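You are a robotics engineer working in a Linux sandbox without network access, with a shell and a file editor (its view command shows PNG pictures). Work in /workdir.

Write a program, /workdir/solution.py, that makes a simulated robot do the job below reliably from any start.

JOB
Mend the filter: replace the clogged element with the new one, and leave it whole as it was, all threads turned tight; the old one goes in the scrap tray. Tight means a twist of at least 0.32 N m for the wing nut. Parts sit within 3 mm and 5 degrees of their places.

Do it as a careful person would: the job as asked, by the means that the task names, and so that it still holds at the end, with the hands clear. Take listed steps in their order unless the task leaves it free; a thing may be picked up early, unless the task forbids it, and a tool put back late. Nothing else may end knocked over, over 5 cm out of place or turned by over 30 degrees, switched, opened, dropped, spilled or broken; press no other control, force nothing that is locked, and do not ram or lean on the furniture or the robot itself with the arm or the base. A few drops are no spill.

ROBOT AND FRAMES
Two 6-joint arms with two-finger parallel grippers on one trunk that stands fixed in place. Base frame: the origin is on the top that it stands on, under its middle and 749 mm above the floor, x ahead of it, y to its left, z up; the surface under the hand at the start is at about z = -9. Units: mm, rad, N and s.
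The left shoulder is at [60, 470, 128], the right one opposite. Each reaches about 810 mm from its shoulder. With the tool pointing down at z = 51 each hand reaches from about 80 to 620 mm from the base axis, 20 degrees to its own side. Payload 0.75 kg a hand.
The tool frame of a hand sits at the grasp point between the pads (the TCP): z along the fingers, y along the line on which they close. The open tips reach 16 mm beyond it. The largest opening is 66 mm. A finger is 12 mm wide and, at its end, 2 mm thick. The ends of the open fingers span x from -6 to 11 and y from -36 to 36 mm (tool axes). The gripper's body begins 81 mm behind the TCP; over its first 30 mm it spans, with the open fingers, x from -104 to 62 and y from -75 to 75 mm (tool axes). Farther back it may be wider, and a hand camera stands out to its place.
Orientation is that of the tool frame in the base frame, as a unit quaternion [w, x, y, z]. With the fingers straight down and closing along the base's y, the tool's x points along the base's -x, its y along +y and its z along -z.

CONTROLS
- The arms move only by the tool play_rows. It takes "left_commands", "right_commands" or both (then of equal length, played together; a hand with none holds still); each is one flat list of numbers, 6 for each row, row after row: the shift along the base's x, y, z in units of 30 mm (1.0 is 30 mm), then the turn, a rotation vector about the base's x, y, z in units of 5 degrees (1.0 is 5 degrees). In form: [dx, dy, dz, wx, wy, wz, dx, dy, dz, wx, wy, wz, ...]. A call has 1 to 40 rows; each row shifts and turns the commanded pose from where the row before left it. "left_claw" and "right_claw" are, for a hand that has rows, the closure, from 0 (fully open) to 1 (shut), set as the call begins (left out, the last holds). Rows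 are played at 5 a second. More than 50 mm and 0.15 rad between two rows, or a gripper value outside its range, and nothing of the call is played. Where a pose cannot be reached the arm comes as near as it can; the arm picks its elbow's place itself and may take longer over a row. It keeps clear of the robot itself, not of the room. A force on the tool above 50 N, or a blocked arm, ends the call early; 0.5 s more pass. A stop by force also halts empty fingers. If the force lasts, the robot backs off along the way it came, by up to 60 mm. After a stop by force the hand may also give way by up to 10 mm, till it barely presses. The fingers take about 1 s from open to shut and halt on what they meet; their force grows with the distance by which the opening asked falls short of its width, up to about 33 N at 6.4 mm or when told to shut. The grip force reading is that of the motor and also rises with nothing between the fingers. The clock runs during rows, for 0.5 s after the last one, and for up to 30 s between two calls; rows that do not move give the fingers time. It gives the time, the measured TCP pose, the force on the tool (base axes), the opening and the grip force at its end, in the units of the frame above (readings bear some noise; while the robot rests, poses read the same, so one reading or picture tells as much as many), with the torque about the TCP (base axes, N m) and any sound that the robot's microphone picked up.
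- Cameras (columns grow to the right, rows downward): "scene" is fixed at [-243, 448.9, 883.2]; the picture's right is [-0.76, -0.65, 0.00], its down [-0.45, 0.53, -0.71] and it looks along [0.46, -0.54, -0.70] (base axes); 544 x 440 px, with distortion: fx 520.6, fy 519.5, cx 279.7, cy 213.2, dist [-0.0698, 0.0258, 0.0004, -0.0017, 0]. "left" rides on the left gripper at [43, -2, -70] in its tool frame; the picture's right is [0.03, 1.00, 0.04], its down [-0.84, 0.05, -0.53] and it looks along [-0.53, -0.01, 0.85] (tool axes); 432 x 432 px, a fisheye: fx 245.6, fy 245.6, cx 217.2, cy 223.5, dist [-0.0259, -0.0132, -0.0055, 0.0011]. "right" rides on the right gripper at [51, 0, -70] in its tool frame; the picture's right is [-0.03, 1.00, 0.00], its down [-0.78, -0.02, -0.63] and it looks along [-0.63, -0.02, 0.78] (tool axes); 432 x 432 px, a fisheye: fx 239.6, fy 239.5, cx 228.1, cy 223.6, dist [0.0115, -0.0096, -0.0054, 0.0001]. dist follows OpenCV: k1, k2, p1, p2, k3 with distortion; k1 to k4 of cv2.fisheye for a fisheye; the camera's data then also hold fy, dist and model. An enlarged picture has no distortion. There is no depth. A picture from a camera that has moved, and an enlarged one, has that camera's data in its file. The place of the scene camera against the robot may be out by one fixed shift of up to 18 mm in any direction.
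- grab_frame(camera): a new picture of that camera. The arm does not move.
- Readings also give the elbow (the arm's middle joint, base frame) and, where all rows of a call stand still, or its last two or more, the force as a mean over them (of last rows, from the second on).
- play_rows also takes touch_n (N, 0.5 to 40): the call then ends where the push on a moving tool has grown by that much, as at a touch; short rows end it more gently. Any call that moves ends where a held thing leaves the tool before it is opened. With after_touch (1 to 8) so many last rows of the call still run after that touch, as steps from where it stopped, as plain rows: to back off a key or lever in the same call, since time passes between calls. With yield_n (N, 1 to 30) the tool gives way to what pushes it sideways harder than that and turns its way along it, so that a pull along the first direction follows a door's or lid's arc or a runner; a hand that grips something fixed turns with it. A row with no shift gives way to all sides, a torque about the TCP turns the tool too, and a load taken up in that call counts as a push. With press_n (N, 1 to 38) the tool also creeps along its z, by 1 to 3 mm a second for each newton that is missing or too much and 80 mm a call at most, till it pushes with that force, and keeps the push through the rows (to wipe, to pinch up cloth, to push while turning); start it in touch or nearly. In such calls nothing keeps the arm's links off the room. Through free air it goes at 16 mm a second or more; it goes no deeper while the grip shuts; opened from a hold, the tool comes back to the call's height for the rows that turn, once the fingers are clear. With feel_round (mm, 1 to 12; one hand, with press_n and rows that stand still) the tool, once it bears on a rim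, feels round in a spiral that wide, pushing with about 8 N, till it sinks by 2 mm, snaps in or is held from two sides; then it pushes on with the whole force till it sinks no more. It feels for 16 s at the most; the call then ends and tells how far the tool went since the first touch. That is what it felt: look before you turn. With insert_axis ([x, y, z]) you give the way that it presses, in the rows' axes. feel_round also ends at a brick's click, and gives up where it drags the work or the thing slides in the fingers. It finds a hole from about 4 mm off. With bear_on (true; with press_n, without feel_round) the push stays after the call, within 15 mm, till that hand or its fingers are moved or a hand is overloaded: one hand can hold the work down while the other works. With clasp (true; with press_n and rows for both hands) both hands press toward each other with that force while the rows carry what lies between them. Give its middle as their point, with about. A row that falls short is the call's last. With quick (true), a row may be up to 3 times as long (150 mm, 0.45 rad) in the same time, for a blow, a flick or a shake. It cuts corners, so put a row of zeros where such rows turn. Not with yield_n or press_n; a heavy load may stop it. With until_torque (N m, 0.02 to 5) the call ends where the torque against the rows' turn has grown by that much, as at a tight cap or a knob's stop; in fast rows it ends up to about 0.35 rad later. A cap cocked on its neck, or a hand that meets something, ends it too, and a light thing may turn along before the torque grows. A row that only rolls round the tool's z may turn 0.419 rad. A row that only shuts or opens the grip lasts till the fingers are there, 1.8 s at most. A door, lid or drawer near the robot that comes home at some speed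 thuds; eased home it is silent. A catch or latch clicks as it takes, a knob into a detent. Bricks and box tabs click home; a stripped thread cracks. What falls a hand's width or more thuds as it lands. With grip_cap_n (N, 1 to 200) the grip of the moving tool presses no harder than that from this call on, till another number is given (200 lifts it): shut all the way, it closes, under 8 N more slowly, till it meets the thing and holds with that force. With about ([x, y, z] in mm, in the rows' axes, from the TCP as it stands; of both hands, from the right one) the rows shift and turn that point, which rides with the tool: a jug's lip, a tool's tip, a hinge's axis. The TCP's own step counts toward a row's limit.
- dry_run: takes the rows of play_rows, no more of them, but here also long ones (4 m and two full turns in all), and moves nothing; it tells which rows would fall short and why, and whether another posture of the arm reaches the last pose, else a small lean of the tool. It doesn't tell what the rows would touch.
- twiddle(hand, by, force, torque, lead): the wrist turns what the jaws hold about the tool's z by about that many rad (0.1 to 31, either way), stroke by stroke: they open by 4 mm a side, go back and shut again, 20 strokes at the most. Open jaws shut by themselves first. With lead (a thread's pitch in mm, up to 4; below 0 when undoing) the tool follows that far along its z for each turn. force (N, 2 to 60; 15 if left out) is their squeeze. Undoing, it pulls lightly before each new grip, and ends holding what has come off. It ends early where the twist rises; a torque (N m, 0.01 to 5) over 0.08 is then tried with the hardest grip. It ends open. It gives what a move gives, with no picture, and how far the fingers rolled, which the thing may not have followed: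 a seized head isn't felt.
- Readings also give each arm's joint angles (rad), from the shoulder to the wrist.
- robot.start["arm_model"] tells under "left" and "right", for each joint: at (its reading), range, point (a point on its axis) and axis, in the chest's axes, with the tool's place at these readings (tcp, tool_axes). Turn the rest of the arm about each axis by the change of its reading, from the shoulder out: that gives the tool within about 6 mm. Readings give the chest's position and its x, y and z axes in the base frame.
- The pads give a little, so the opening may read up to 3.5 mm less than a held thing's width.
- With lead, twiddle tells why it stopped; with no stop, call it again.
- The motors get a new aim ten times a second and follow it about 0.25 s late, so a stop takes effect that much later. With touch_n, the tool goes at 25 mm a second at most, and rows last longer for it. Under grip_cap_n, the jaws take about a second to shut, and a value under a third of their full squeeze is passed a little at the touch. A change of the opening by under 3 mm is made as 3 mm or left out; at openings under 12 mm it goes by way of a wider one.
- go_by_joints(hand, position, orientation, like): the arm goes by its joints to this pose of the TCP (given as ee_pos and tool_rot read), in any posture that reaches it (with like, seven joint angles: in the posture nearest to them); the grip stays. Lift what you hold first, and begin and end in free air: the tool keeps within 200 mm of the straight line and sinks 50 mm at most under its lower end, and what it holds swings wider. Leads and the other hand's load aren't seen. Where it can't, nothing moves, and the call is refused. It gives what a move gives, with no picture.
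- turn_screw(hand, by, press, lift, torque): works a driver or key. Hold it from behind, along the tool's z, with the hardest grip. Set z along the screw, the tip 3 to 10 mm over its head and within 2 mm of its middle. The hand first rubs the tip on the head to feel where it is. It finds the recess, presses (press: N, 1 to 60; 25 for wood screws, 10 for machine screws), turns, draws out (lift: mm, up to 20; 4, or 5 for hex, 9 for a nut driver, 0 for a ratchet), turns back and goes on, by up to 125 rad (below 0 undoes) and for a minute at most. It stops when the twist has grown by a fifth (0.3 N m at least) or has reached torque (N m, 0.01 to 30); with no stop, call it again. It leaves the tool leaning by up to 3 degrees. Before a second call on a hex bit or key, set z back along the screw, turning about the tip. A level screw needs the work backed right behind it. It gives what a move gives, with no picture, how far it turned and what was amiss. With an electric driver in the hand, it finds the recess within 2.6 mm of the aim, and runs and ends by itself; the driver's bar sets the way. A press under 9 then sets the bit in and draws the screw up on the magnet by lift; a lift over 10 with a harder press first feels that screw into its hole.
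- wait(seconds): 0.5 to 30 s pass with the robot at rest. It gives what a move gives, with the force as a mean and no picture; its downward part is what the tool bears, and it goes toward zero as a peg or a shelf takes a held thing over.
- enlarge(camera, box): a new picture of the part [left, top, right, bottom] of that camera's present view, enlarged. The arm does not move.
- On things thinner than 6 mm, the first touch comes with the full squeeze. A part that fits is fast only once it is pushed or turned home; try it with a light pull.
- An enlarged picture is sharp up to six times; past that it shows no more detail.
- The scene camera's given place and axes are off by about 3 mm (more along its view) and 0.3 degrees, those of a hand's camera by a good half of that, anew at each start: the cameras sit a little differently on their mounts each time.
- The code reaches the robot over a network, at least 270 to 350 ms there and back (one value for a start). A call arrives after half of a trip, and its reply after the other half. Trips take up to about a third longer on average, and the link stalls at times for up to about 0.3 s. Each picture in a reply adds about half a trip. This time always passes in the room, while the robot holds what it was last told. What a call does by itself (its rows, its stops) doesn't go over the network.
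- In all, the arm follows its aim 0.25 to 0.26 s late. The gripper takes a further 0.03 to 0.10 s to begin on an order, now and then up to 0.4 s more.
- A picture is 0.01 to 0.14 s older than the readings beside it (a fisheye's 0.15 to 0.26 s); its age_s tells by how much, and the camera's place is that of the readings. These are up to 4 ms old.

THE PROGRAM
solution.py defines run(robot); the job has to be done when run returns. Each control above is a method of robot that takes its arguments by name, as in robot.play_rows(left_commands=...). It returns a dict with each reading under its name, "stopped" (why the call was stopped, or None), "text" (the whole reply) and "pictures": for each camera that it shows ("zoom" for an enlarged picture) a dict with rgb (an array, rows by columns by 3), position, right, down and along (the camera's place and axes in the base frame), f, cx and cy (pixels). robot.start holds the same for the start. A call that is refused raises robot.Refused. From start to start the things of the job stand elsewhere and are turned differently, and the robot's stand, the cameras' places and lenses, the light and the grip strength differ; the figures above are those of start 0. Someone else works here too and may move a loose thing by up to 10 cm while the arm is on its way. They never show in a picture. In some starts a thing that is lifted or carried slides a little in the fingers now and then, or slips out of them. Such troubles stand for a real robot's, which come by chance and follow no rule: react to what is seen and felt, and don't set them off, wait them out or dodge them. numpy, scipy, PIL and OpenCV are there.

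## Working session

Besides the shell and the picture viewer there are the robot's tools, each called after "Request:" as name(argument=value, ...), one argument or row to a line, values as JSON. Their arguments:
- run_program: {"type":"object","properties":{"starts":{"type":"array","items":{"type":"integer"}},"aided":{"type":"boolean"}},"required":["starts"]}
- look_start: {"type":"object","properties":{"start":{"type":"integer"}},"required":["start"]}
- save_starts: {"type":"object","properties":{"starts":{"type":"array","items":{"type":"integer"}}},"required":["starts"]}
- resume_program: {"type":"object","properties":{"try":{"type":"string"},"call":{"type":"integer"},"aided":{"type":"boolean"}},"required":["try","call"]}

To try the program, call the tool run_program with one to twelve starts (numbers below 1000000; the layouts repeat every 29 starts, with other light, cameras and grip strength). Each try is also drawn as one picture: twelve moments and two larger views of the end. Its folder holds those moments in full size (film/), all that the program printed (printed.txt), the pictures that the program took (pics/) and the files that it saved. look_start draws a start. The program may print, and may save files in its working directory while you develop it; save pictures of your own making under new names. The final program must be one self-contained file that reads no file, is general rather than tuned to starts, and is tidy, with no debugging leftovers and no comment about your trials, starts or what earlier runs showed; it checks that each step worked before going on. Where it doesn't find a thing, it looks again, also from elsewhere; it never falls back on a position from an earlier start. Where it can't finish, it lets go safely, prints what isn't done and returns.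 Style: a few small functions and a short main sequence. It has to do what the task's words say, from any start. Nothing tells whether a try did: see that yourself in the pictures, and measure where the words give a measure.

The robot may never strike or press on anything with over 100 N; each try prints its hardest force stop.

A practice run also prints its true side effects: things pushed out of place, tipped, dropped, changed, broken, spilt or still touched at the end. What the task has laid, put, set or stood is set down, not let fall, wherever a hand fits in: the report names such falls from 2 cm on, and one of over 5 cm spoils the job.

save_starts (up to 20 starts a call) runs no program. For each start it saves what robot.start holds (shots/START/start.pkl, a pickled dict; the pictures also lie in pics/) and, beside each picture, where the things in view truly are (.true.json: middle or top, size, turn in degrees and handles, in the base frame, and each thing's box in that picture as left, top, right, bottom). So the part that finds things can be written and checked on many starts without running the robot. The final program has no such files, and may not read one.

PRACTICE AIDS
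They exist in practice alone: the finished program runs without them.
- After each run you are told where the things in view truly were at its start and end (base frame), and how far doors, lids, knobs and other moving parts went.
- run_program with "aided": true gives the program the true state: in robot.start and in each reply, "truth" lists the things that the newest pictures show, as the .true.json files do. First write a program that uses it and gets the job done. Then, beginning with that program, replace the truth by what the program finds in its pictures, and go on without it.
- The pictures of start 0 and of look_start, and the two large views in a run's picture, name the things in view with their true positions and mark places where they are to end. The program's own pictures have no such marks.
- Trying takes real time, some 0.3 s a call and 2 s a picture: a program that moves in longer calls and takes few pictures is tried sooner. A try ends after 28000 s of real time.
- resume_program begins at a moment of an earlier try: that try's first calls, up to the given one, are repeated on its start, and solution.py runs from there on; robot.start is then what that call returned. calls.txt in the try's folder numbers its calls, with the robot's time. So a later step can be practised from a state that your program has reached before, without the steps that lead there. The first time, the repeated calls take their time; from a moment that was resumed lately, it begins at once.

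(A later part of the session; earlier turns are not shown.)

```bash
cd /workdir && cat src/f_*.py src/g_*.py
```

```text
# ---------------------------------------------------------------- the things on the bench

STUD_TOP, THREAD_TOP = 147.0, 140.6


class Part:
    """A loose part as it rests. Its frame is level and lies under its middle.

    sizes: its radius and height, the height at which the fingertips hold it, and its width between them.
    """

    def __init__(self, name, outline, tint, sizes, scale, is_round=True):
        self.name, self.outline, self.tint, self.round = name, scaled(outline, scale), tint, is_round
        self.radius, self.height, self.hold, self.span = np.multiply(sizes, scale)
        self.frame = self.seat = self.held = None


class Bench:
    """The arms, the filter's pose and size, and where its parts were last seen."""

    def __init__(self, arms, base, scale):
        self.arms = sorted(arms, key=lambda arm: norm(arm.shoulder - base[:3, 3]))
        self.base, self.scale = base, scale
        self.stud_top = base[2, 3] + STUD_TOP * scale
        self.nut = Part("wing nut", nut_outline, BRASS, (22, 24, 2, 18), scale, False)
        self.cover = Part("cover", cover_outline, BLUE, (29, 14, 2, 58), scale)
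        self.ring = Part("sight ring", ring_outline, AMBER, (29, 26, 5, 58), scale)
        self.old = Part("old element", old_outline, NOT_GREEN, (29, 58, 34, 58), scale)
        self.new = Part("new element", new_outline, NOT_GREEN, (29, 58, 34, 58), scale)
        self.parts = [self.nut, self.cover, self.ring, self.old, self.new]
        for part, height in zip(self.parts, (132.6, 120, 94, 36, 36)):
            part.frame = part.seat = raised(base, height * scale)

    def toppled(self, part):
        """The part as it would lie on its side or on its head."""
        def lying(pieces, angle, sizes):
            middle = pose(Z * sizes[1] / 2, rot(Y * angle)) @ pose(-Z * length / 2)
            outline = partial(solid_outline, pieces=[apply(middle, piece) for piece in pieces], tint=part.tint)
            return Part(part.name, outline, part.tint, sizes, self.scale, angle == np.pi)

        length = part.height / self.scale
        if part is self.nut:
            return [lying(nut_pieces(), angle, (22, 15, 4, 43)) for angle in (1.75, -1.75)]
        wall = [hull(pose(), 29, 0, 8.9 if part is self.cover else length, count=48)]
        return [lying(wall, np.pi / 2, (32, 58, 25, 58)), lying(wall, np.pi, (29, length, length / 2 - 2, 58))]

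    def obstacles(self, site):
        """Points on the mast, the stud and the parts, except on what stands at the site of the work."""
        posts = [(self.base, 5, STUD_TOP * self.scale)] + [(p.frame, p.radius, p.height) for p in self.parts]
        return np.vstack([MAST] + [hull(frame, radius, *np.arange(top, 0, -30))
                                   for frame, radius, top in posts if norm((frame - site)[:2, 3]) > 20])

    def on_stud(self, frame):
        return norm((frame - self.base)[:2, 3]) < 25

    def table(self, height=0.0):
        """A square grid of points over the table, 5 mm apart."""
        x, y = np.mgrid[-100:600:5, -850:850:5]
        return np.dstack([x, y, np.full(x.shape, self.base[2, 3] + height)])


def match(view, part, frames):
    """The likeliest pose of a part, at or near one of these, and the share of its outline that shows there."""
    return clearest(fit(view, part.outline, guess, [2, 2, 2, 0.01, 0.01, 0.2], 1.5)
                    for guess in likeliest(view, part.outline, frames, 4, 2.8, 1.5))


def sight(arm, part, guess, reach, heights=(-3, 0, 3)):
    """Looks for a part standing close to a guess, as match."""
    view = arm.look(hull(guess, part.radius + reach + 5, min(heights), max(heights) + part.height))
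    frames = shifted(guess, np.vstack([grid(reach, max(reach / 8, 1)) + Z * z for z in heights]))
    if not part.round:
        frames = np.vstack([frames @ turn(Z * yaw) for yaw in np.arange(-12, 13) * np.pi / 24])
    log_see(arm, part, view, guess, *match(view, part, frames), reach, 0)  # DEBUG
    return match(view, part, frames)


def see(arm, part, guess, reach=6.0, heights=(-3, 0, 3)):
    """Measures anew where a part stands."""
    frame, share = sight(arm, part, level(guess), reach, heights)
    if share < 0.5:
        raise Trouble(f"the {part.name} is not where it was expected")
    part.frame = level(frame)


def overviews(bench, arm):
    """Pictures of the table all round the arm's resting place."""
    take_turn(bench, arm)
    for yaw in np.array([0, 1, -1, 2, -2]) * -np.sign(arm.shoulder[1]):
        travel(bench, arm, arm.hand(arm.home, yaw))
        yield arm.look()


def candidates(bench, part, view):
    """The places on or beside bare table at which the picture shows a patch most like the part."""
    table = bench.table()
    near = (across(table, view.camera[:3, 3]) < 400) & (ndimage.uniform_filter(bare_in(view, table) * 1.0, 25) > 0.2)
    patch = circle(0.8 * part.radius, part.height / 2, part.tint, 36)
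    return likeliest(view, lambda eye: patch, shifted(pose(), table[near]), 3, 50, 0.7 * part.radius)


def search(bench, part):
    """Looks over the table till the part is seen from two heights; returns it as it stands or lies there."""
    for arm in sorted(bench.arms, key=lambda arm: norm(arm.shoulder - part.frame[:3, 3] + 100 * Y)):
        for view in overviews(bench, arm):
            for guess, way in itertools.product(candidates(bench, part, view), [part, *bench.toppled(part)]):
                frame, share = sight(arm, way, guess, 16, [0])
                print('search', part.name, frame[:3, 3], (frame - guess)[:3, 3], share)  # DEBUG
                if share > 0.7:
                    arm.move(raised(arm.tool, arm.home[2] + 60 - arm.tool[2, 3]))
                    if sight(arm, way, level(frame), 6)[1] > 0.7:
                        way.frame = level(frame)
                        return way
    raise Trouble(f"the {part.name} was not found")


def bare_in(view, table):
    """The points of the table at which the picture shows plain green."""
    shades = ndimage.median_filter(np.log(np.nan_to_num(view.sample(view.project(table))) + 20), (3, 3, 1))
    plain = ndimage.morphological_gradient(shades, (3, 3, 1)).max(-1) < 0.2
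    return plain & (ndimage.median_filter(view.tinge(table, NOT_GREEN), 7) < -0.015)


def free_spot(bench, arm, part, nearest=210, space=110):
    """A pose on bare table, apart from the other parts and with room for the hand round it."""
    table = bench.table()
    apart = np.min([across(table, other.frame[:3, 3]) for other in bench.parts if other.name != part.name], 0)
    away = across(table, arm.shoulder)
    handy, bare = (apart > space) & (away > nearest) & (away < 460), apart < 50
    bare |= across(table, part.frame[:3, 3]) < 50
    for view in overviews(bench, arm):
        bare |= bare_in(view, table)
        room = handy * np.minimum(ndimage.distance_transform_edt(np.pad(bare, 1), 5)[1:-1, 1:-1], 120)
        if room.max() > 105:
            break
    print('room', room.max())  # DEBUG
    if room.max() < 65:
        raise Trouble(f"there is no room to lay the {part.name} down")
    return pose(table.reshape(-1, 3)[np.argmax(20 * room - across(table, bench.base[:3, 3]))])


def tray_in(bench, view):
    """The middle of the tray's floor, if the picture shows the whole tray."""
    table = bench.table(28)
    red = (view.tinge(table, NOT_GREEN) > 0.1) & (view.tinge(table, BRASS) > 0.3)
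    for border in cv2.findContours(red.astype(np.uint8), cv2.RETR_EXTERNAL, cv2.CHAIN_APPROX_NONE)[0]:
        middle, sides, _ = cv2.minAreaRect(table[border[:, 0, 1], border[:, 0, 0], :2].astype(np.float32))
        min(sides) < 50 or print('tray', np.round(middle), np.round(sides))  # DEBUG
        if 105 < min(sides) < 175 and 130 < max(sides) < 205:
            return pose([*middle, bench.base[2, 3] + 4])
    return None


def find_tray(bench):
    for arm in sorted(bench.arms, key=lambda arm: arm.side):
        for view in overviews(bench, arm):
            if (tray := tray_in(bench, view)) is not None:
                return tray
    raise Trouble("the scrap tray was not found")


# ---------------------------------------------------------------- picking and placing

YAWS = np.linspace(-2.4, 2.4, 25)


def crowding(tools, points):
    return max(0, 25 - min(clearance(tool, points) for tool in tools)) / 10


def aloft(bench, tool, below=0.0):
    """The pose straight above at which the fingers, and what hangs this far below them, clear the filter."""
    return raised(tool, max(0, bench.base[2, 3] + 158 * bench.scale + 12 + TIP + below - tool[2, 3]))


def travel(bench, arm, target):
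    """Goes up, across, round the mast if that is in the way, and down to a pose."""
    if norm((target - arm.tool)[:2, 3]) > 10 or norm(rotvec(target[:3, :3] @ arm.tool[:3, :3].T)) > 0.2:
        below = arm.part.hold if arm.part else 0
        start, end = aloft(bench, arm.tool, below), aloft(bench, target, below)
        if (start - arm.tool)[2, 3] > 2:
            arm.move(start, 15, free=False)
        between = [arm.true_pose(joints) for joints in arm.course(end, 50)[0]]
        tightest = min(between, key=lambda tool: clearance(tool, MAST))
        if crowding([tightest], MAST) > crowding([start, end], MAST) + 0.3:
            arm.move(pose(unit(tightest[:3, 3] * [1, 1, 0]) * 200 + tightest[2, 3] * Z, tightest[:3, :3]))
        arm.move(end)
        if arm.part is None:
            arm.hold_still()
    arm.move(target, 15)


def take_turn(bench, arm):
    """Sends every other arm out of this one's way."""
    for other in bench.arms:
        if other is not arm and norm(other.tool[:3, 3] - other.home) > 20:
            travel(bench, other, other.hand(other.home))
    return arm


def grip_pose(arm, part, frame, yaw, lean=0.0):
    tips = arm.hand(frame[:3, 3] + Z * part.hold, yaw, lean)
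    return tips @ pose((-min(part.span / 12, 3.4), 0, -TIP))


def yaws_along(arm, frame):
    """The hand's yaws at which the fingers close along the frame's y axis."""
    yaws = wrap(heading(frame[:, 0]) - heading(frame[:3, 3] - arm.shoulder) + np.array([0, np.pi]))
    return yaws[np.abs(yaws) < 2.8]


def best_yaw(bench, arm, part, frame, lean, yaws=YAWS):
    """The cost and the yaw of the handiest grip on the part at this place."""
    points, choices = bench.obstacles(frame), [(np.inf, 0.0)]
    for yaw in yaws:
        low = grip_pose(arm, part, frame, yaw, lean)
        high = aloft(bench, low, part.hold)
        if arm.reaches(low) and arm.reaches(high):
            choices.append((0.3 * abs(yaw) + crowding([low, (low + high) / 2, high], points), yaw))
    return min(choices)


def plan(bench, part, goal):
    """The arm and the lean that suit both the part's place and the goal."""
    choices = [(lean + sum(best_yaw(bench, arm, part, frame, lean)[0] for frame in (part.frame, goal)), arm, lean)
               for arm in bench.arms for lean in ([0.0] if part is bench.nut else np.arange(0, 0.9, 0.08))]
    cost, arm, lean = min(choices, key=lambda choice: choice[0])
    print('plan', part.name, arm.side, 'lean %.2f cost %.2f' % (lean, cost), part.frame[:3, 3], goal[:3, 3])  # DEBUG
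    if cost > 8:
        raise Trouble(f"no hand gets at the {part.name}")
    return take_turn(bench, arm), lean


def holds(arm, part):
    return arm.part is part and -5 < arm.width - part.span < 4


def seize(arm, part):
    arm.claw(1)
    arm.part, part.held = part, inv(arm.tool) @ part.frame
    if not holds(arm, part):
        raise Trouble(f"the fingers did not close on the {part.name}")


def check_hold(arm, part):
    """Measures how the part sits in the fingers, in which it may have slid; returns its pose."""
    if not holds(arm, part):
        raise Trouble(f"the {part.name} has left the fingers")
    view = arm.look(hull(arm.tool @ part.held, part.radius + 10, -5, part.height))
    kept = match(view, part, (arm.tool @ part.held)[None])
    slid = match(view, part, arm.tool @ shifted(part.held, grid(12, 1.2)[:, [0, 2, 1]]))
    frame, share = slid if slid[1] > kept[1] + 0.05 else kept
    log_see(arm, part, view, arm.tool @ part.held, frame, share, 10, 1)  # DEBUG
    if share > 0.45:
        part.held = inv(arm.tool) @ frame
    return arm.tool @ part.held


def pick(bench, arm, part, lean):
    """Looks at the part from close above, lowers the open fingers round it and grips it."""
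    over = part.height - part.hold
    for height, reach in ((max(over + 35, 70), 14), (over + 8, 4)):
        yaws = YAWS if part.round else yaws_along(arm, part.frame)
        yaw = best_yaw(bench, arm, part, part.frame, lean, yaws)[1]
        travel(bench, arm, raised(grip_pose(arm, part, part.frame, yaw, lean), height))
        see(arm, part, part.frame, reach)
    grip = grip_pose(arm, part, part.frame, yaw, lean)
    arm.settle(raised(grip, over + 6))
    if arm.lower(grip) > 3:
        raise Trouble(f"the fingers did not get round the {part.name}")
    arm.settle(grip, 0.9, 0.8)
    seize(arm, part)
    show(arm, 'shut', grip)  # DEBUG


def upright_over(tool, held, goal):
    """The tool's pose, near the given one, that stands the held part upright at the goal."""
    tool = turn(np.cross((tool @ held)[:3, 2], Z)) @ tool
    return pose((goal - tool @ held)[:3, 3]) @ tool


def bring(bench, arm, part, goal, tool):
    """Carries the held part to above the goal; returns the tool's pose, near the one given, that puts it there."""
    entry, within = (bench.stud_top - goal[2, 3], 0.4) if bench.on_stud(goal) else (50, 1.5)
    travel(bench, arm, raised(upright_over(tool, part.held, goal), entry + 20))
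    check_hold(arm, part)
    tool = upright_over(tool, part.held, goal)
    arm.settle(raised(tool, entry + 7), within, 3 * within)
    return tool


def slip_on(bench, arm, part, goal, tool):
    """Lowers the held part over the stud, feeling round for it if the hole misses."""
    offsets = grid(2.6, 1.1)
    for offset in offsets[np.argsort(norm(offsets))]:
        target = pose(offset) @ upright_over(tool, part.held, goal)
        if offset.any():
            arm.rise(4)
            arm.settle(raised(target, (arm.tool - target)[2, 3]))
        arm.lower(target, 6)
        show(arm, 'slip', tool)  # DEBUG
        if check_hold(arm, part)[2, 3] < min(goal[2, 3] + 6, bench.stud_top - 3.5):
            return
    raise Trouble(f"the {part.name} does not go onto the stud")


def let_go(arm, closure=0.0):
    arm.rise(0)
    arm.claw(closure)
    arm.part = None


def place(bench, arm, part, goal, lean, yaws=YAWS):
    """Sets the held part down at the goal and checks that it stands there."""
    yaw = best_yaw(bench, arm, part, goal, lean, yaws)[1]
    tool = bring(bench, arm, part, goal, grip_pose(arm, part, goal, yaw, lean))
    if bench.on_stud(goal):
        slip_on(bench, arm, part, goal, tool)
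    elif abs(arm.lower(tool, 15)) > 12:
        raise Trouble(f"the {part.name} did not come down on the table")
    let_go(arm)
    part.frame = level(arm.tool @ part.held)
    arm.rise(part.height - part.hold + 15)
    see(arm, part, part.frame, 10)
```

```bash
cd /workdir && cat src/h_*.py src/i_*.py; cat dev/e9.py dev/dbg.py mk.sh dev/resume.py; cat tools/common.py tools/seen.py tools/mv.py
```

```text
# ---------------------------------------------------------------- the wing nut

HALF_STROKE = 1.6
TIGHT = 0.85


def hover_over_nut(bench):
    """Brings the nearer hand over the stud; returns it and the yaw round which it has room for a half turn."""
    arm, nut, points = plan(bench, bench.nut, bench.nut.seat)[0], bench.nut, bench.obstacles(bench.base)

    def cost(middle):
        tools = [grip_pose(arm, nut, nut.seat, middle + yaw) for yaw in np.linspace(-1.7, 1.7, 15)]
        return 0.1 * abs(middle) + np.mean([crowding([tool], points) ** 2 for tool in tools])

    middle = min(np.linspace(-1.2, 1.2, 13), key=cost)
    travel(bench, arm, raised(grip_pose(arm, nut, nut.frame, middle), 35))
    return arm, middle


def grip_nut(bench, arm, near):
    """Turns the open hand to about this yaw, looks at the nut and grips it low on its hub; returns the yaw."""
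    nut = bench.nut
    arm.roll(arm.roll_to(arm.hand(arm.tool[:3, 3], near)))
    see(arm, nut, nut.frame, 4)
    off = wrap(yaws_along(arm, nut.frame)[0] - near, np.pi)
    yaw = near + np.sign(off) * max(abs(off) - 0.3, 0)
    yaw -= np.pi * np.sign(yaw) * (abs(yaw) > 2.85)
    gap = (nut.frame - nut.seat)[2, 3]
    arm.settle(raised(grip_pose(arm, nut, nut.frame, yaw), 1 - np.clip(gap, 0, 3)), 0.8, 1.6, 8)
    seize(arm, nut)
    return yaw


def lift_nut(bench, arm):
    """Pulls lightly on the held nut; tells whether it has come off the stud."""
    start = arm.tool
    for height in (4, 6.5, 9, 12):
        arm.move(raised(start, height), 8, free=False)
        if arm.push < -7.5 and (arm.tool - start)[2, 3] < height / 3:
            return False
    return check_hold(arm, bench.nut)[2, 3] > bench.stud_top - 3


def unscrew(bench):
    """Turns the nut off in half turns; ends holding it."""
    arm, middle = hover_over_nut(bench)
    for _ in range(22):
        arm.roll(grip_nut(bench, arm, middle - HALF_STROKE) - middle - HALF_STROKE)
        show(arm, 'off', bench.nut.frame)  # DEBUG
        if (bench.nut.frame - bench.base)[2, 3] > (THREAD_TOP - 2) * bench.scale and lift_nut(bench, arm):
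            return
        let_go(arm, 0.1)
    raise Trouble("the wing nut does not come off")


def turn_down(arm, angle, step):
    """Turns the held nut clockwise, in shorter steps once it resists; tells whether it has come tight."""
    while angle > 0.01:
        arm.roll(min(step, angle))
        angle -= step
        if arm.twist > 0.27:
            show(arm, 'tight')  # DEBUG
            step = 0.04
        if arm.twist > TIGHT:
            return True
    return False


def tighten(bench, nut):
    """Turns the nut down the stud in half turns till it is tight on the cover."""
    shift(bench, nut, on_thread)
    arm, middle = hover_over_nut(bench)
    for stroke in range(22):
        yaw = grip_nut(bench, arm, middle + HALF_STROKE)
        wary = stroke < 2 or (nut.frame - nut.seat)[2, 3] < 1.8
        arm.rise(-3)
        tight = turn_down(arm, yaw - middle + HALF_STROKE, 0.16 if wary else 0.65)
        show(arm, 'on', nut.frame)  # DEBUG
        let_go(arm, 0.1)
        if tight:
            break
    arm.rise(40)
    see(arm, nut, nut.frame, 4)
    if not tight or (nut.frame - nut.seat)[2, 3] > 2.5:
        shift(bench, nut, aside)
        raise Trouble("the wing nut did not come tight on the cover")


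# ---------------------------------------------------------------- the job
# A destination gives the pose to which a part still has to go, or None once it is there.

def aside(bench, part):
    return free_spot(bench, bench.arms[0], part) if bench.on_stud(part.frame) else None


def in_tray(bench, part):
    tray = find_tray(bench)
    return tray if norm((tray - part.frame)[:3, 3]) > 40 else None


def on_seat(bench, part):
    return part.seat if norm((part.seat - part.frame)[:3, 3]) > 3.5 else None


def on_thread(bench, part):
    start = raised(bench.base, THREAD_TOP * bench.scale)
    return start if not bench.on_stud(part.frame) or (part.frame - start)[2, 3] > 3 else None


def shift(bench, part, destination):
    """Takes a part to its destination and checks that it is there."""
    if (goal := destination(bench, part)) is None:
        return
    arm, lean = plan(bench, part, goal)
    if part is bench.nut and bench.on_stud(part.frame):
        unscrew(bench)
    else:
        pick(bench, arm, part, lean)
    place(bench, arm, part, goal, lean)
    if destination(bench, part) is not None:
        raise Trouble(f"the {part.name} did not come to its place")


def tip_over(bench, part):
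    """Sets a toppled part down where there is room, end for end, then rolls it on by a quarter turn."""
    arm, lean = plan(bench, part, part.frame)
    spot = free_spot(bench, arm, part, nearest=390, space=180)
    pick(bench, arm, part, lean)
    place(bench, arm, part, spot, lean, yaws=[2.75])
    pick(bench, arm, part, 0.9)
    tool = arm.hand(spot[:3, 3], 2.75, -0.7) @ pose(-TIP * Z)
    travel(bench, arm, raised(tool, 60))
    print('tipped', arm.lower(tool))  # DEBUG
    let_go(arm)
    arm.rise(70)


def find_upright(bench, part):
    """Finds a part on the table and stands it up if it has toppled."""
    for _ in range(5):
        found = search(bench, part)
        part.frame = found.frame
        if found is part:
            return
        tip_over(bench, found)
    raise Trouble(f"the {part.name} does not stand upright")


def relocate(bench, part):
    """Finds a part again: on the stud, or else anywhere on the table."""
    arm = take_turn(bench, bench.arms[0])
    travel(bench, arm, viewpoint(arm, bench.base[:3, 3] + Z * (STUD_TOP * bench.scale + 60)))
    frame, share = sight(arm, part, part.seat, 4, range(-3, 13, 3))
    arm.robot.grab_frame(camera='scene')  # DEBUG
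    if share > 0.6:
        part.frame = level(frame)
    else:
        find_upright(bench, part)


def free_hands(bench):
    """Lets go of a part that is on the stud, sets any other down on the table, and raises the hands."""
    for arm in bench.arms:
        part = arm.part
        if part and holds(arm, part):
            arm.rise(0)
            frame = arm.tool @ part.held
            if not (bench.on_stud(frame) and frame[2, 3] < bench.stud_top - 4):
                lean = np.arccos(min(1, -arm.tool[2, 2]))
                place(bench, arm, part, free_spot(bench, arm, part), lean)
        let_go(arm)
        arm.move(aloft(bench, arm.tool), 15, free=False)


def persist(bench, part, step):
    """Does a step; after a mishap it frees the hands, finds the part again and starts the step over."""
    for attempt in range(7):
        try:
            if attempt:
                free_hands(bench)
                relocate(bench, part)
            return step(bench, part)
        except Trouble as trouble:
            print(f"Mishap: {trouble}")
    raise Trouble(f"the {part.name} could not be handled")


STEPS = (("find the new element", "new", find_upright),
         ("take off the wing nut", "nut", partial(shift, destination=aside)),
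         ("take off the cover", "cover", partial(shift, destination=aside)),
         ("take off the sight ring", "ring", partial(shift, destination=aside)),
         ("put the old element in the tray", "old", partial(shift, destination=in_tray)),
         ("fit the new element", "new", partial(shift, destination=on_seat)),
         ("refit the sight ring", "ring", partial(shift, destination=on_seat)),
         ("refit the cover", "cover", partial(shift, destination=on_seat)),
         ("screw the wing nut on tight", "nut", tighten))


def run(robot):
    to_do = list(STEPS)
    try:
        bench = Bench(*survey(robot))
        try:
            for _, part, step in STEPS:
                persist(bench, getattr(bench, part), step)
                to_do.pop(0)
        finally:
            free_hands(bench)
            take_turn(bench, None)
    except (Trouble, robot.Refused) as trouble:
        print(f"Stopped: {trouble}")
    print("Not done: " + "; ".join(step[0] for step in to_do) if to_do else "Done")
def run(robot):
    bench=Bench(*survey(robot));arm=bench.arms[0]
    T={t['name']:t for t in robot.start['truth']};bench.new.frame=raised(pose(np.subtract(T['new element']['centre'],T['clogged element']['centre'])*[1,1,0])@bench.base,0)
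    def study(part):
        arm_,lean=plan(bench,part,part.frame)
        spot=free_spot(bench,arm,part,390,180);ways=bench.toppled(part);now=part
        for k in range(4 if part.round else 1):
            pick(bench,arm,now,0);place(bench,arm,now,spot,0,yaws=[2.75 if part.round else 1.57])
            if not part.round: now=Part(part.name,nut_outline,BRASS,(22,24,12,43),bench.scale);now.frame=part.frame
            pick(bench,arm,now,.9)
            tool=arm.hand(spot[:3,3],2.75,-.7)@pose(-TIP*Z);travel(bench,arm,raised(tool,60));print('tipped',arm.lower(tool));robot.grab_frame(camera='scene');let_go(arm);arm.rise(70)
            part.frame=spot;next(overviews(bench,arm))
            print('TRUTH',part.name,k,[(t['name'],t['centre'],t['tilt']) for t in robot.grab_frame(camera=arm.side)['truth'] if t.get('tilt',0)>3])
            for w in [part,*ways]: sight(arm,w,spot,20,[0])
            travel(bench,arm,arm.hand(spot[:3,3]+Z*130))
            R=[(w,*sight(arm,w,spot,24,[0])) for w in [part,*ways]];now,fr,_=R[(1,2,1,0)[k]];now.frame=level(fr)
    for _,name,step in STEPS[1:4]: persist(bench,getattr(bench,name),step)
    for part in (bench.new,bench.ring,bench.cover,bench.nut):
        was=part.frame
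        try:
            study(part)
            if part.round: pick(bench,arm,part,0);place(bench,arm,part,was,0)
        except Trouble as t: print('Mishap',t);let_go(arm);arm.rise(80)

import pickle,builtins
np.set_printoptions(precision=1,suppress=True,linewidth=200)
BLIND=()
SEEN=[];LOW=[];ARMS=[]
def print(*a):
    with open('log.txt','a') as f: builtins.print(*a,file=f)
    if str(a[0]).startswith(('Mishap','Stopped','Not done','Done')): builtins.print(*a)
def show(arm,tag='',ref=None):
    r=arm.reply;d=arm.side;T=arm.tool
    print(' ',tag,'t%.0f'%r['time'],T[:3,3]-(0 if ref is None else ref[:3,3]),'q7 %.2f lag %.3f'%(arm.joints[6],arm.aim[6]-arm.joints[6]),'Fz',r[d+'_contact_force'][2],'T',arm.twist,'w',arm.width)
def log_see(arm,part,view,guess,frame,share,reach,tilt):
    SEEN.append(1);seat=BENCH[0].base if part.seat is None else part.seat;way=getattr(part,'way',0)
    with open('seen.pkl','ab') as f: pickle.dump(dict(name=part.name,lens={**view.lens,'rgb':cv2.imencode('.png',np.asarray(view.lens['rgb'],np.uint8))[1]},gains=arm.gains,camera=view.camera,tool=arm.tool,guess=guess,frame=frame,share=share,reach=reach,tilt=tilt,width=arm.width,seat=seat,scale=BENCH[0].scale,way=way,base=BENCH[0].base),f)
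    print('    see%d'%(len(SEEN)-1),part.name+'~'*way,'%.2f'%share,'d',(frame-guess)[:3,3],'seat',(frame-seat)[:3,3],'tilt',np.degrees(frame[:2,2]),'hand',apply(inv(arm.tool),frame[:3,3]))
_note=Arm.note
def note(self,reply):
    _note(self,reply)
    ex=[l for l in reply['text'].split('\n') if not l.startswith(('left','right','chest','time'))]
    if ex and reply['time']>0: print('TEXT',reply['time'],self.side,*ex)
Arm.note=note
_play=Arm.play
def play(self,aims,**o):
    q0=self.joints;a0=self.aim
    try: _play(self,aims,**o)
    finally:
        import sys
        names=[];fr=sys._getframe(1)
        while fr and len(names)<4: names.append(fr.f_code.co_name);fr=fr.f_back
        L=sys._getframe(1).f_locals
        with open('moves.pkl','ab') as f: pickle.dump(dict(side=self.side,t=self.reply['time'],q0=q0,a0=a0,q=self.joints,aim=self.aim,bias=self.bias,load=self.load(self.joints),tool=self.tool,target=L.get('target'),course=L.get('course'),leads=L.get('leads'),free=L.get('free'),names=names,F=self.reply[self.side+'_contact_force'],T=self.reply[self.side+'_ft_torque'],w=self.width),f)
Arm.play=play
BENCH=[];_binit=Bench.__init__;_top=Bench.toppled
def binit(self,*a):
    _binit(self,*a);BENCH.append(self)
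def toppled(self,part):
    ways=_top(self,part)
    for k,w in enumerate(ways): w.way=k+1
    return ways
Bench.__init__=binit;Bench.toppled=toppled
_overviews=overviews
def overviews(bench,arm):
    for view in _overviews(bench,arm):
        with open('views.pkl','ab') as f: pickle.dump(dict(lens={**view.lens,'rgb':cv2.imencode('.png',np.asarray(view.lens['rgb'],np.uint8))[1]},gains=arm.gains,camera=view.camera,base=bench.base,scale=bench.scale,t=arm.reply['time'],side=arm.side,frames={p.name:p.frame for p in bench.parts}),f)
        yield view
cd /workdir; cat src/*.py dev/dbg.py > solution.py; python3 -B -c "import solution"
_survey=survey
def survey(robot):
    for c in ('left','right','scene'):
        if c not in robot.start['pictures']: robot.start['pictures'][c]=robot.grab_frame(camera=c)['pictures'][c]
    return _survey(robot)
import sys,pickle,glob,os,json
for f in sorted(glob.glob('/workdir/src/*.py')): exec(compile(open(f).read(),f,'exec'))
np.set_printoptions(precision=2,suppress=True,linewidth=190)
def draw(view,k=2,label=''):
    im=cv2.resize(np.array(view.lens['rgb']),None,fx=k,fy=k,interpolation=cv2.INTER_CUBIC)
    if hasattr(view,'dbg'):
        px,n,o,c,s=view.dbg
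        for p,nn,oo,cc,ss in zip(px,n,o,c,s):
            q=(p+nn*ss+.5)*k-.5
            if np.abs(q).max()<5000: cv2.circle(im,tuple(np.round(q).astype(int)),1,(0,255,0) if cc>.3 and abs(oo-ss)<1.2 else (255,0,0),-1)
    cv2.putText(im,label,(4,14),0,.5,(255,255,0),1)
    return im
def montage(ims,cols,out='/workdir/v/m.png'):
    h=max(i.shape[0] for i in ims);w=max(i.shape[1] for i in ims)
    W=np.zeros((h*((len(ims)+cols-1)//cols),w*cols,3),np.uint8)
    for k,i in enumerate(ims): W[h*(k//cols):h*(k//cols)+i.shape[0],w*(k%cols):w*(k%cols)+i.shape[1]]=i
    cv2.imwrite(out,W[...,::-1])
def loadpic(f):
    p=json.load(open(f[:-4]+'.json'));p['rgb']=cv2.imread(f)[...,::-1].copy();return p
def joint(views,outl,G,keys,F,widths,shared=False,gsig=3,psig=[50,50,50,1,1,1],group=None,anchor=None):
    """outl(i,eye,g) ; optimise dims G[keys] and poses F"""
    n=len(F);K=len(keys)
    for width in widths:
        H=np.zeros((K+6*n,)*2);b=np.zeros(K+6*n);E=[]
        for i,v in enumerate(views):
            j=0 if shared else group[i] if group else i;fr=F[j];eye=apply(inv(fr),v.camera[:3,3])
            P,T,C=outl(i,eye,G);px=v.project(apply(fr,P));nr=unit(v.project(apply(fr,P+.1*T))-px)[:,::-1]*[-1,1]
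            J=[((v.project(apply(fr,outl(i,eye,{**G,k:G[k]+1e-4})[0]))-px)*nr).sum(1) for k in keys]+[((v.project(apply(fr@step_pose(s),P))-px)*nr).sum(1) for s in np.eye(6)*1e-4]
            J=np.transpose(J)/1e-4;o,c=edge_offsets(v,px,nr,C,max(width,1.5));w=c/(1+(o/(.7*width))**2)**2
            ix=np.r_[:K,K+6*j:K+6*j+6];H[np.ix_(ix,ix)]+=J.T*w@J;b[ix]+=J.T@(w*o);E+=list(np.abs(o[c>.5]));v.dbg=px,nr,o,c,0*o
        if anchor: b[K:]-=np.concatenate([step_of(inv(a)@f)/np.square(psig) for a,f in zip(anchor,F)])
        s=np.linalg.solve(H+np.diag(1/np.square(np.r_[[gsig]*K,np.tile(psig,n)])),b)
        for k,x in zip(keys,s):G[k]+=x
        for j in range(n):F[j]=F[j]@step_pose(s[K+6*j:K+6*j+6])
    print('median px',np.median(E).round(3),{k:round(float(v),2) for k,v in G.items()})

def readpose(r,side):
    w,x,y,z=r[side+'_tool_rot']
    return pose(r[side+'_ee_pos'],Rotation.from_quat([x,y,z,w]).as_matrix())
def loadseen(run):
    out=[]
    with open(glob.glob(f'/workdir/runs/{run}/seen.pkl')[0],'rb') as f:
        while 1:
            try: d=pickle.load(f)
            except EOFError: return out
            d['lens']['rgb']=cv2.imdecode(d['lens']['rgb'],1);out.append(d)
def viewof(d):
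    v=View(d['lens'],d['gains']);v.camera=d['camera'];return v
def loadmoves(run):
    out=[]
    with open(glob.glob(f'/workdir/runs/{run}/moves.pkl')[0],'rb') as f:
        while 1:
            try: out.append(pickle.load(f))
            except EOFError: return out
from common import *
S=loadseen(sys.argv[1]);ims=[]
OUT={'w':nut_outline,'c':cover_outline,'s':ring_outline,'o':old_outline,'n':new_outline}
for i in map(int,sys.argv[4:]):
    d=S[i];v=viewof(d);fr=d['frame']
    P=scaled(OUT[d['name'][0]],d['scale'])(apply(inv(fr),v.camera[:3,3]))[0];px=v.project(apply(fr,P));z=np.zeros(len(px))
    v.dbg=px,0*px,z,z+1,z
    ims.append(draw(v,float(sys.argv[3]),f"{i} {d['name']} {d['share']:.2f}"))
montage(ims,int(sys.argv[2]))
from common import *
np.set_printoptions(precision=1,suppress=True,linewidth=220)
M=loadmoves(sys.argv[1]);a,b=map(float,sys.argv[2:4]);J=[0,1,3,4,5,6]
f=lambda v:'['+' '.join('%4.0f'%x for x in v)+']'
g=lambda v:'['+' '.join('%5.1f'%x for x in v)+']'
for m in M:
    if a<=m['t']<=b:
        print('%4.0f'%m['t'],'/'.join(n[:6] for n in m['names'][:3] if n!='move').ljust(14)[:14],g(m['tool'][:3,3]),'err',g((m['tool']-m['target'])[:3,3]) if m['target'] is not None else ' '*19,'lag',f(1000*(m['aim']-m['q']+SAG*m['load'])[J]),'b',f(1000*m['bias'][J]),'F',f(m['F']),m['w'])
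```

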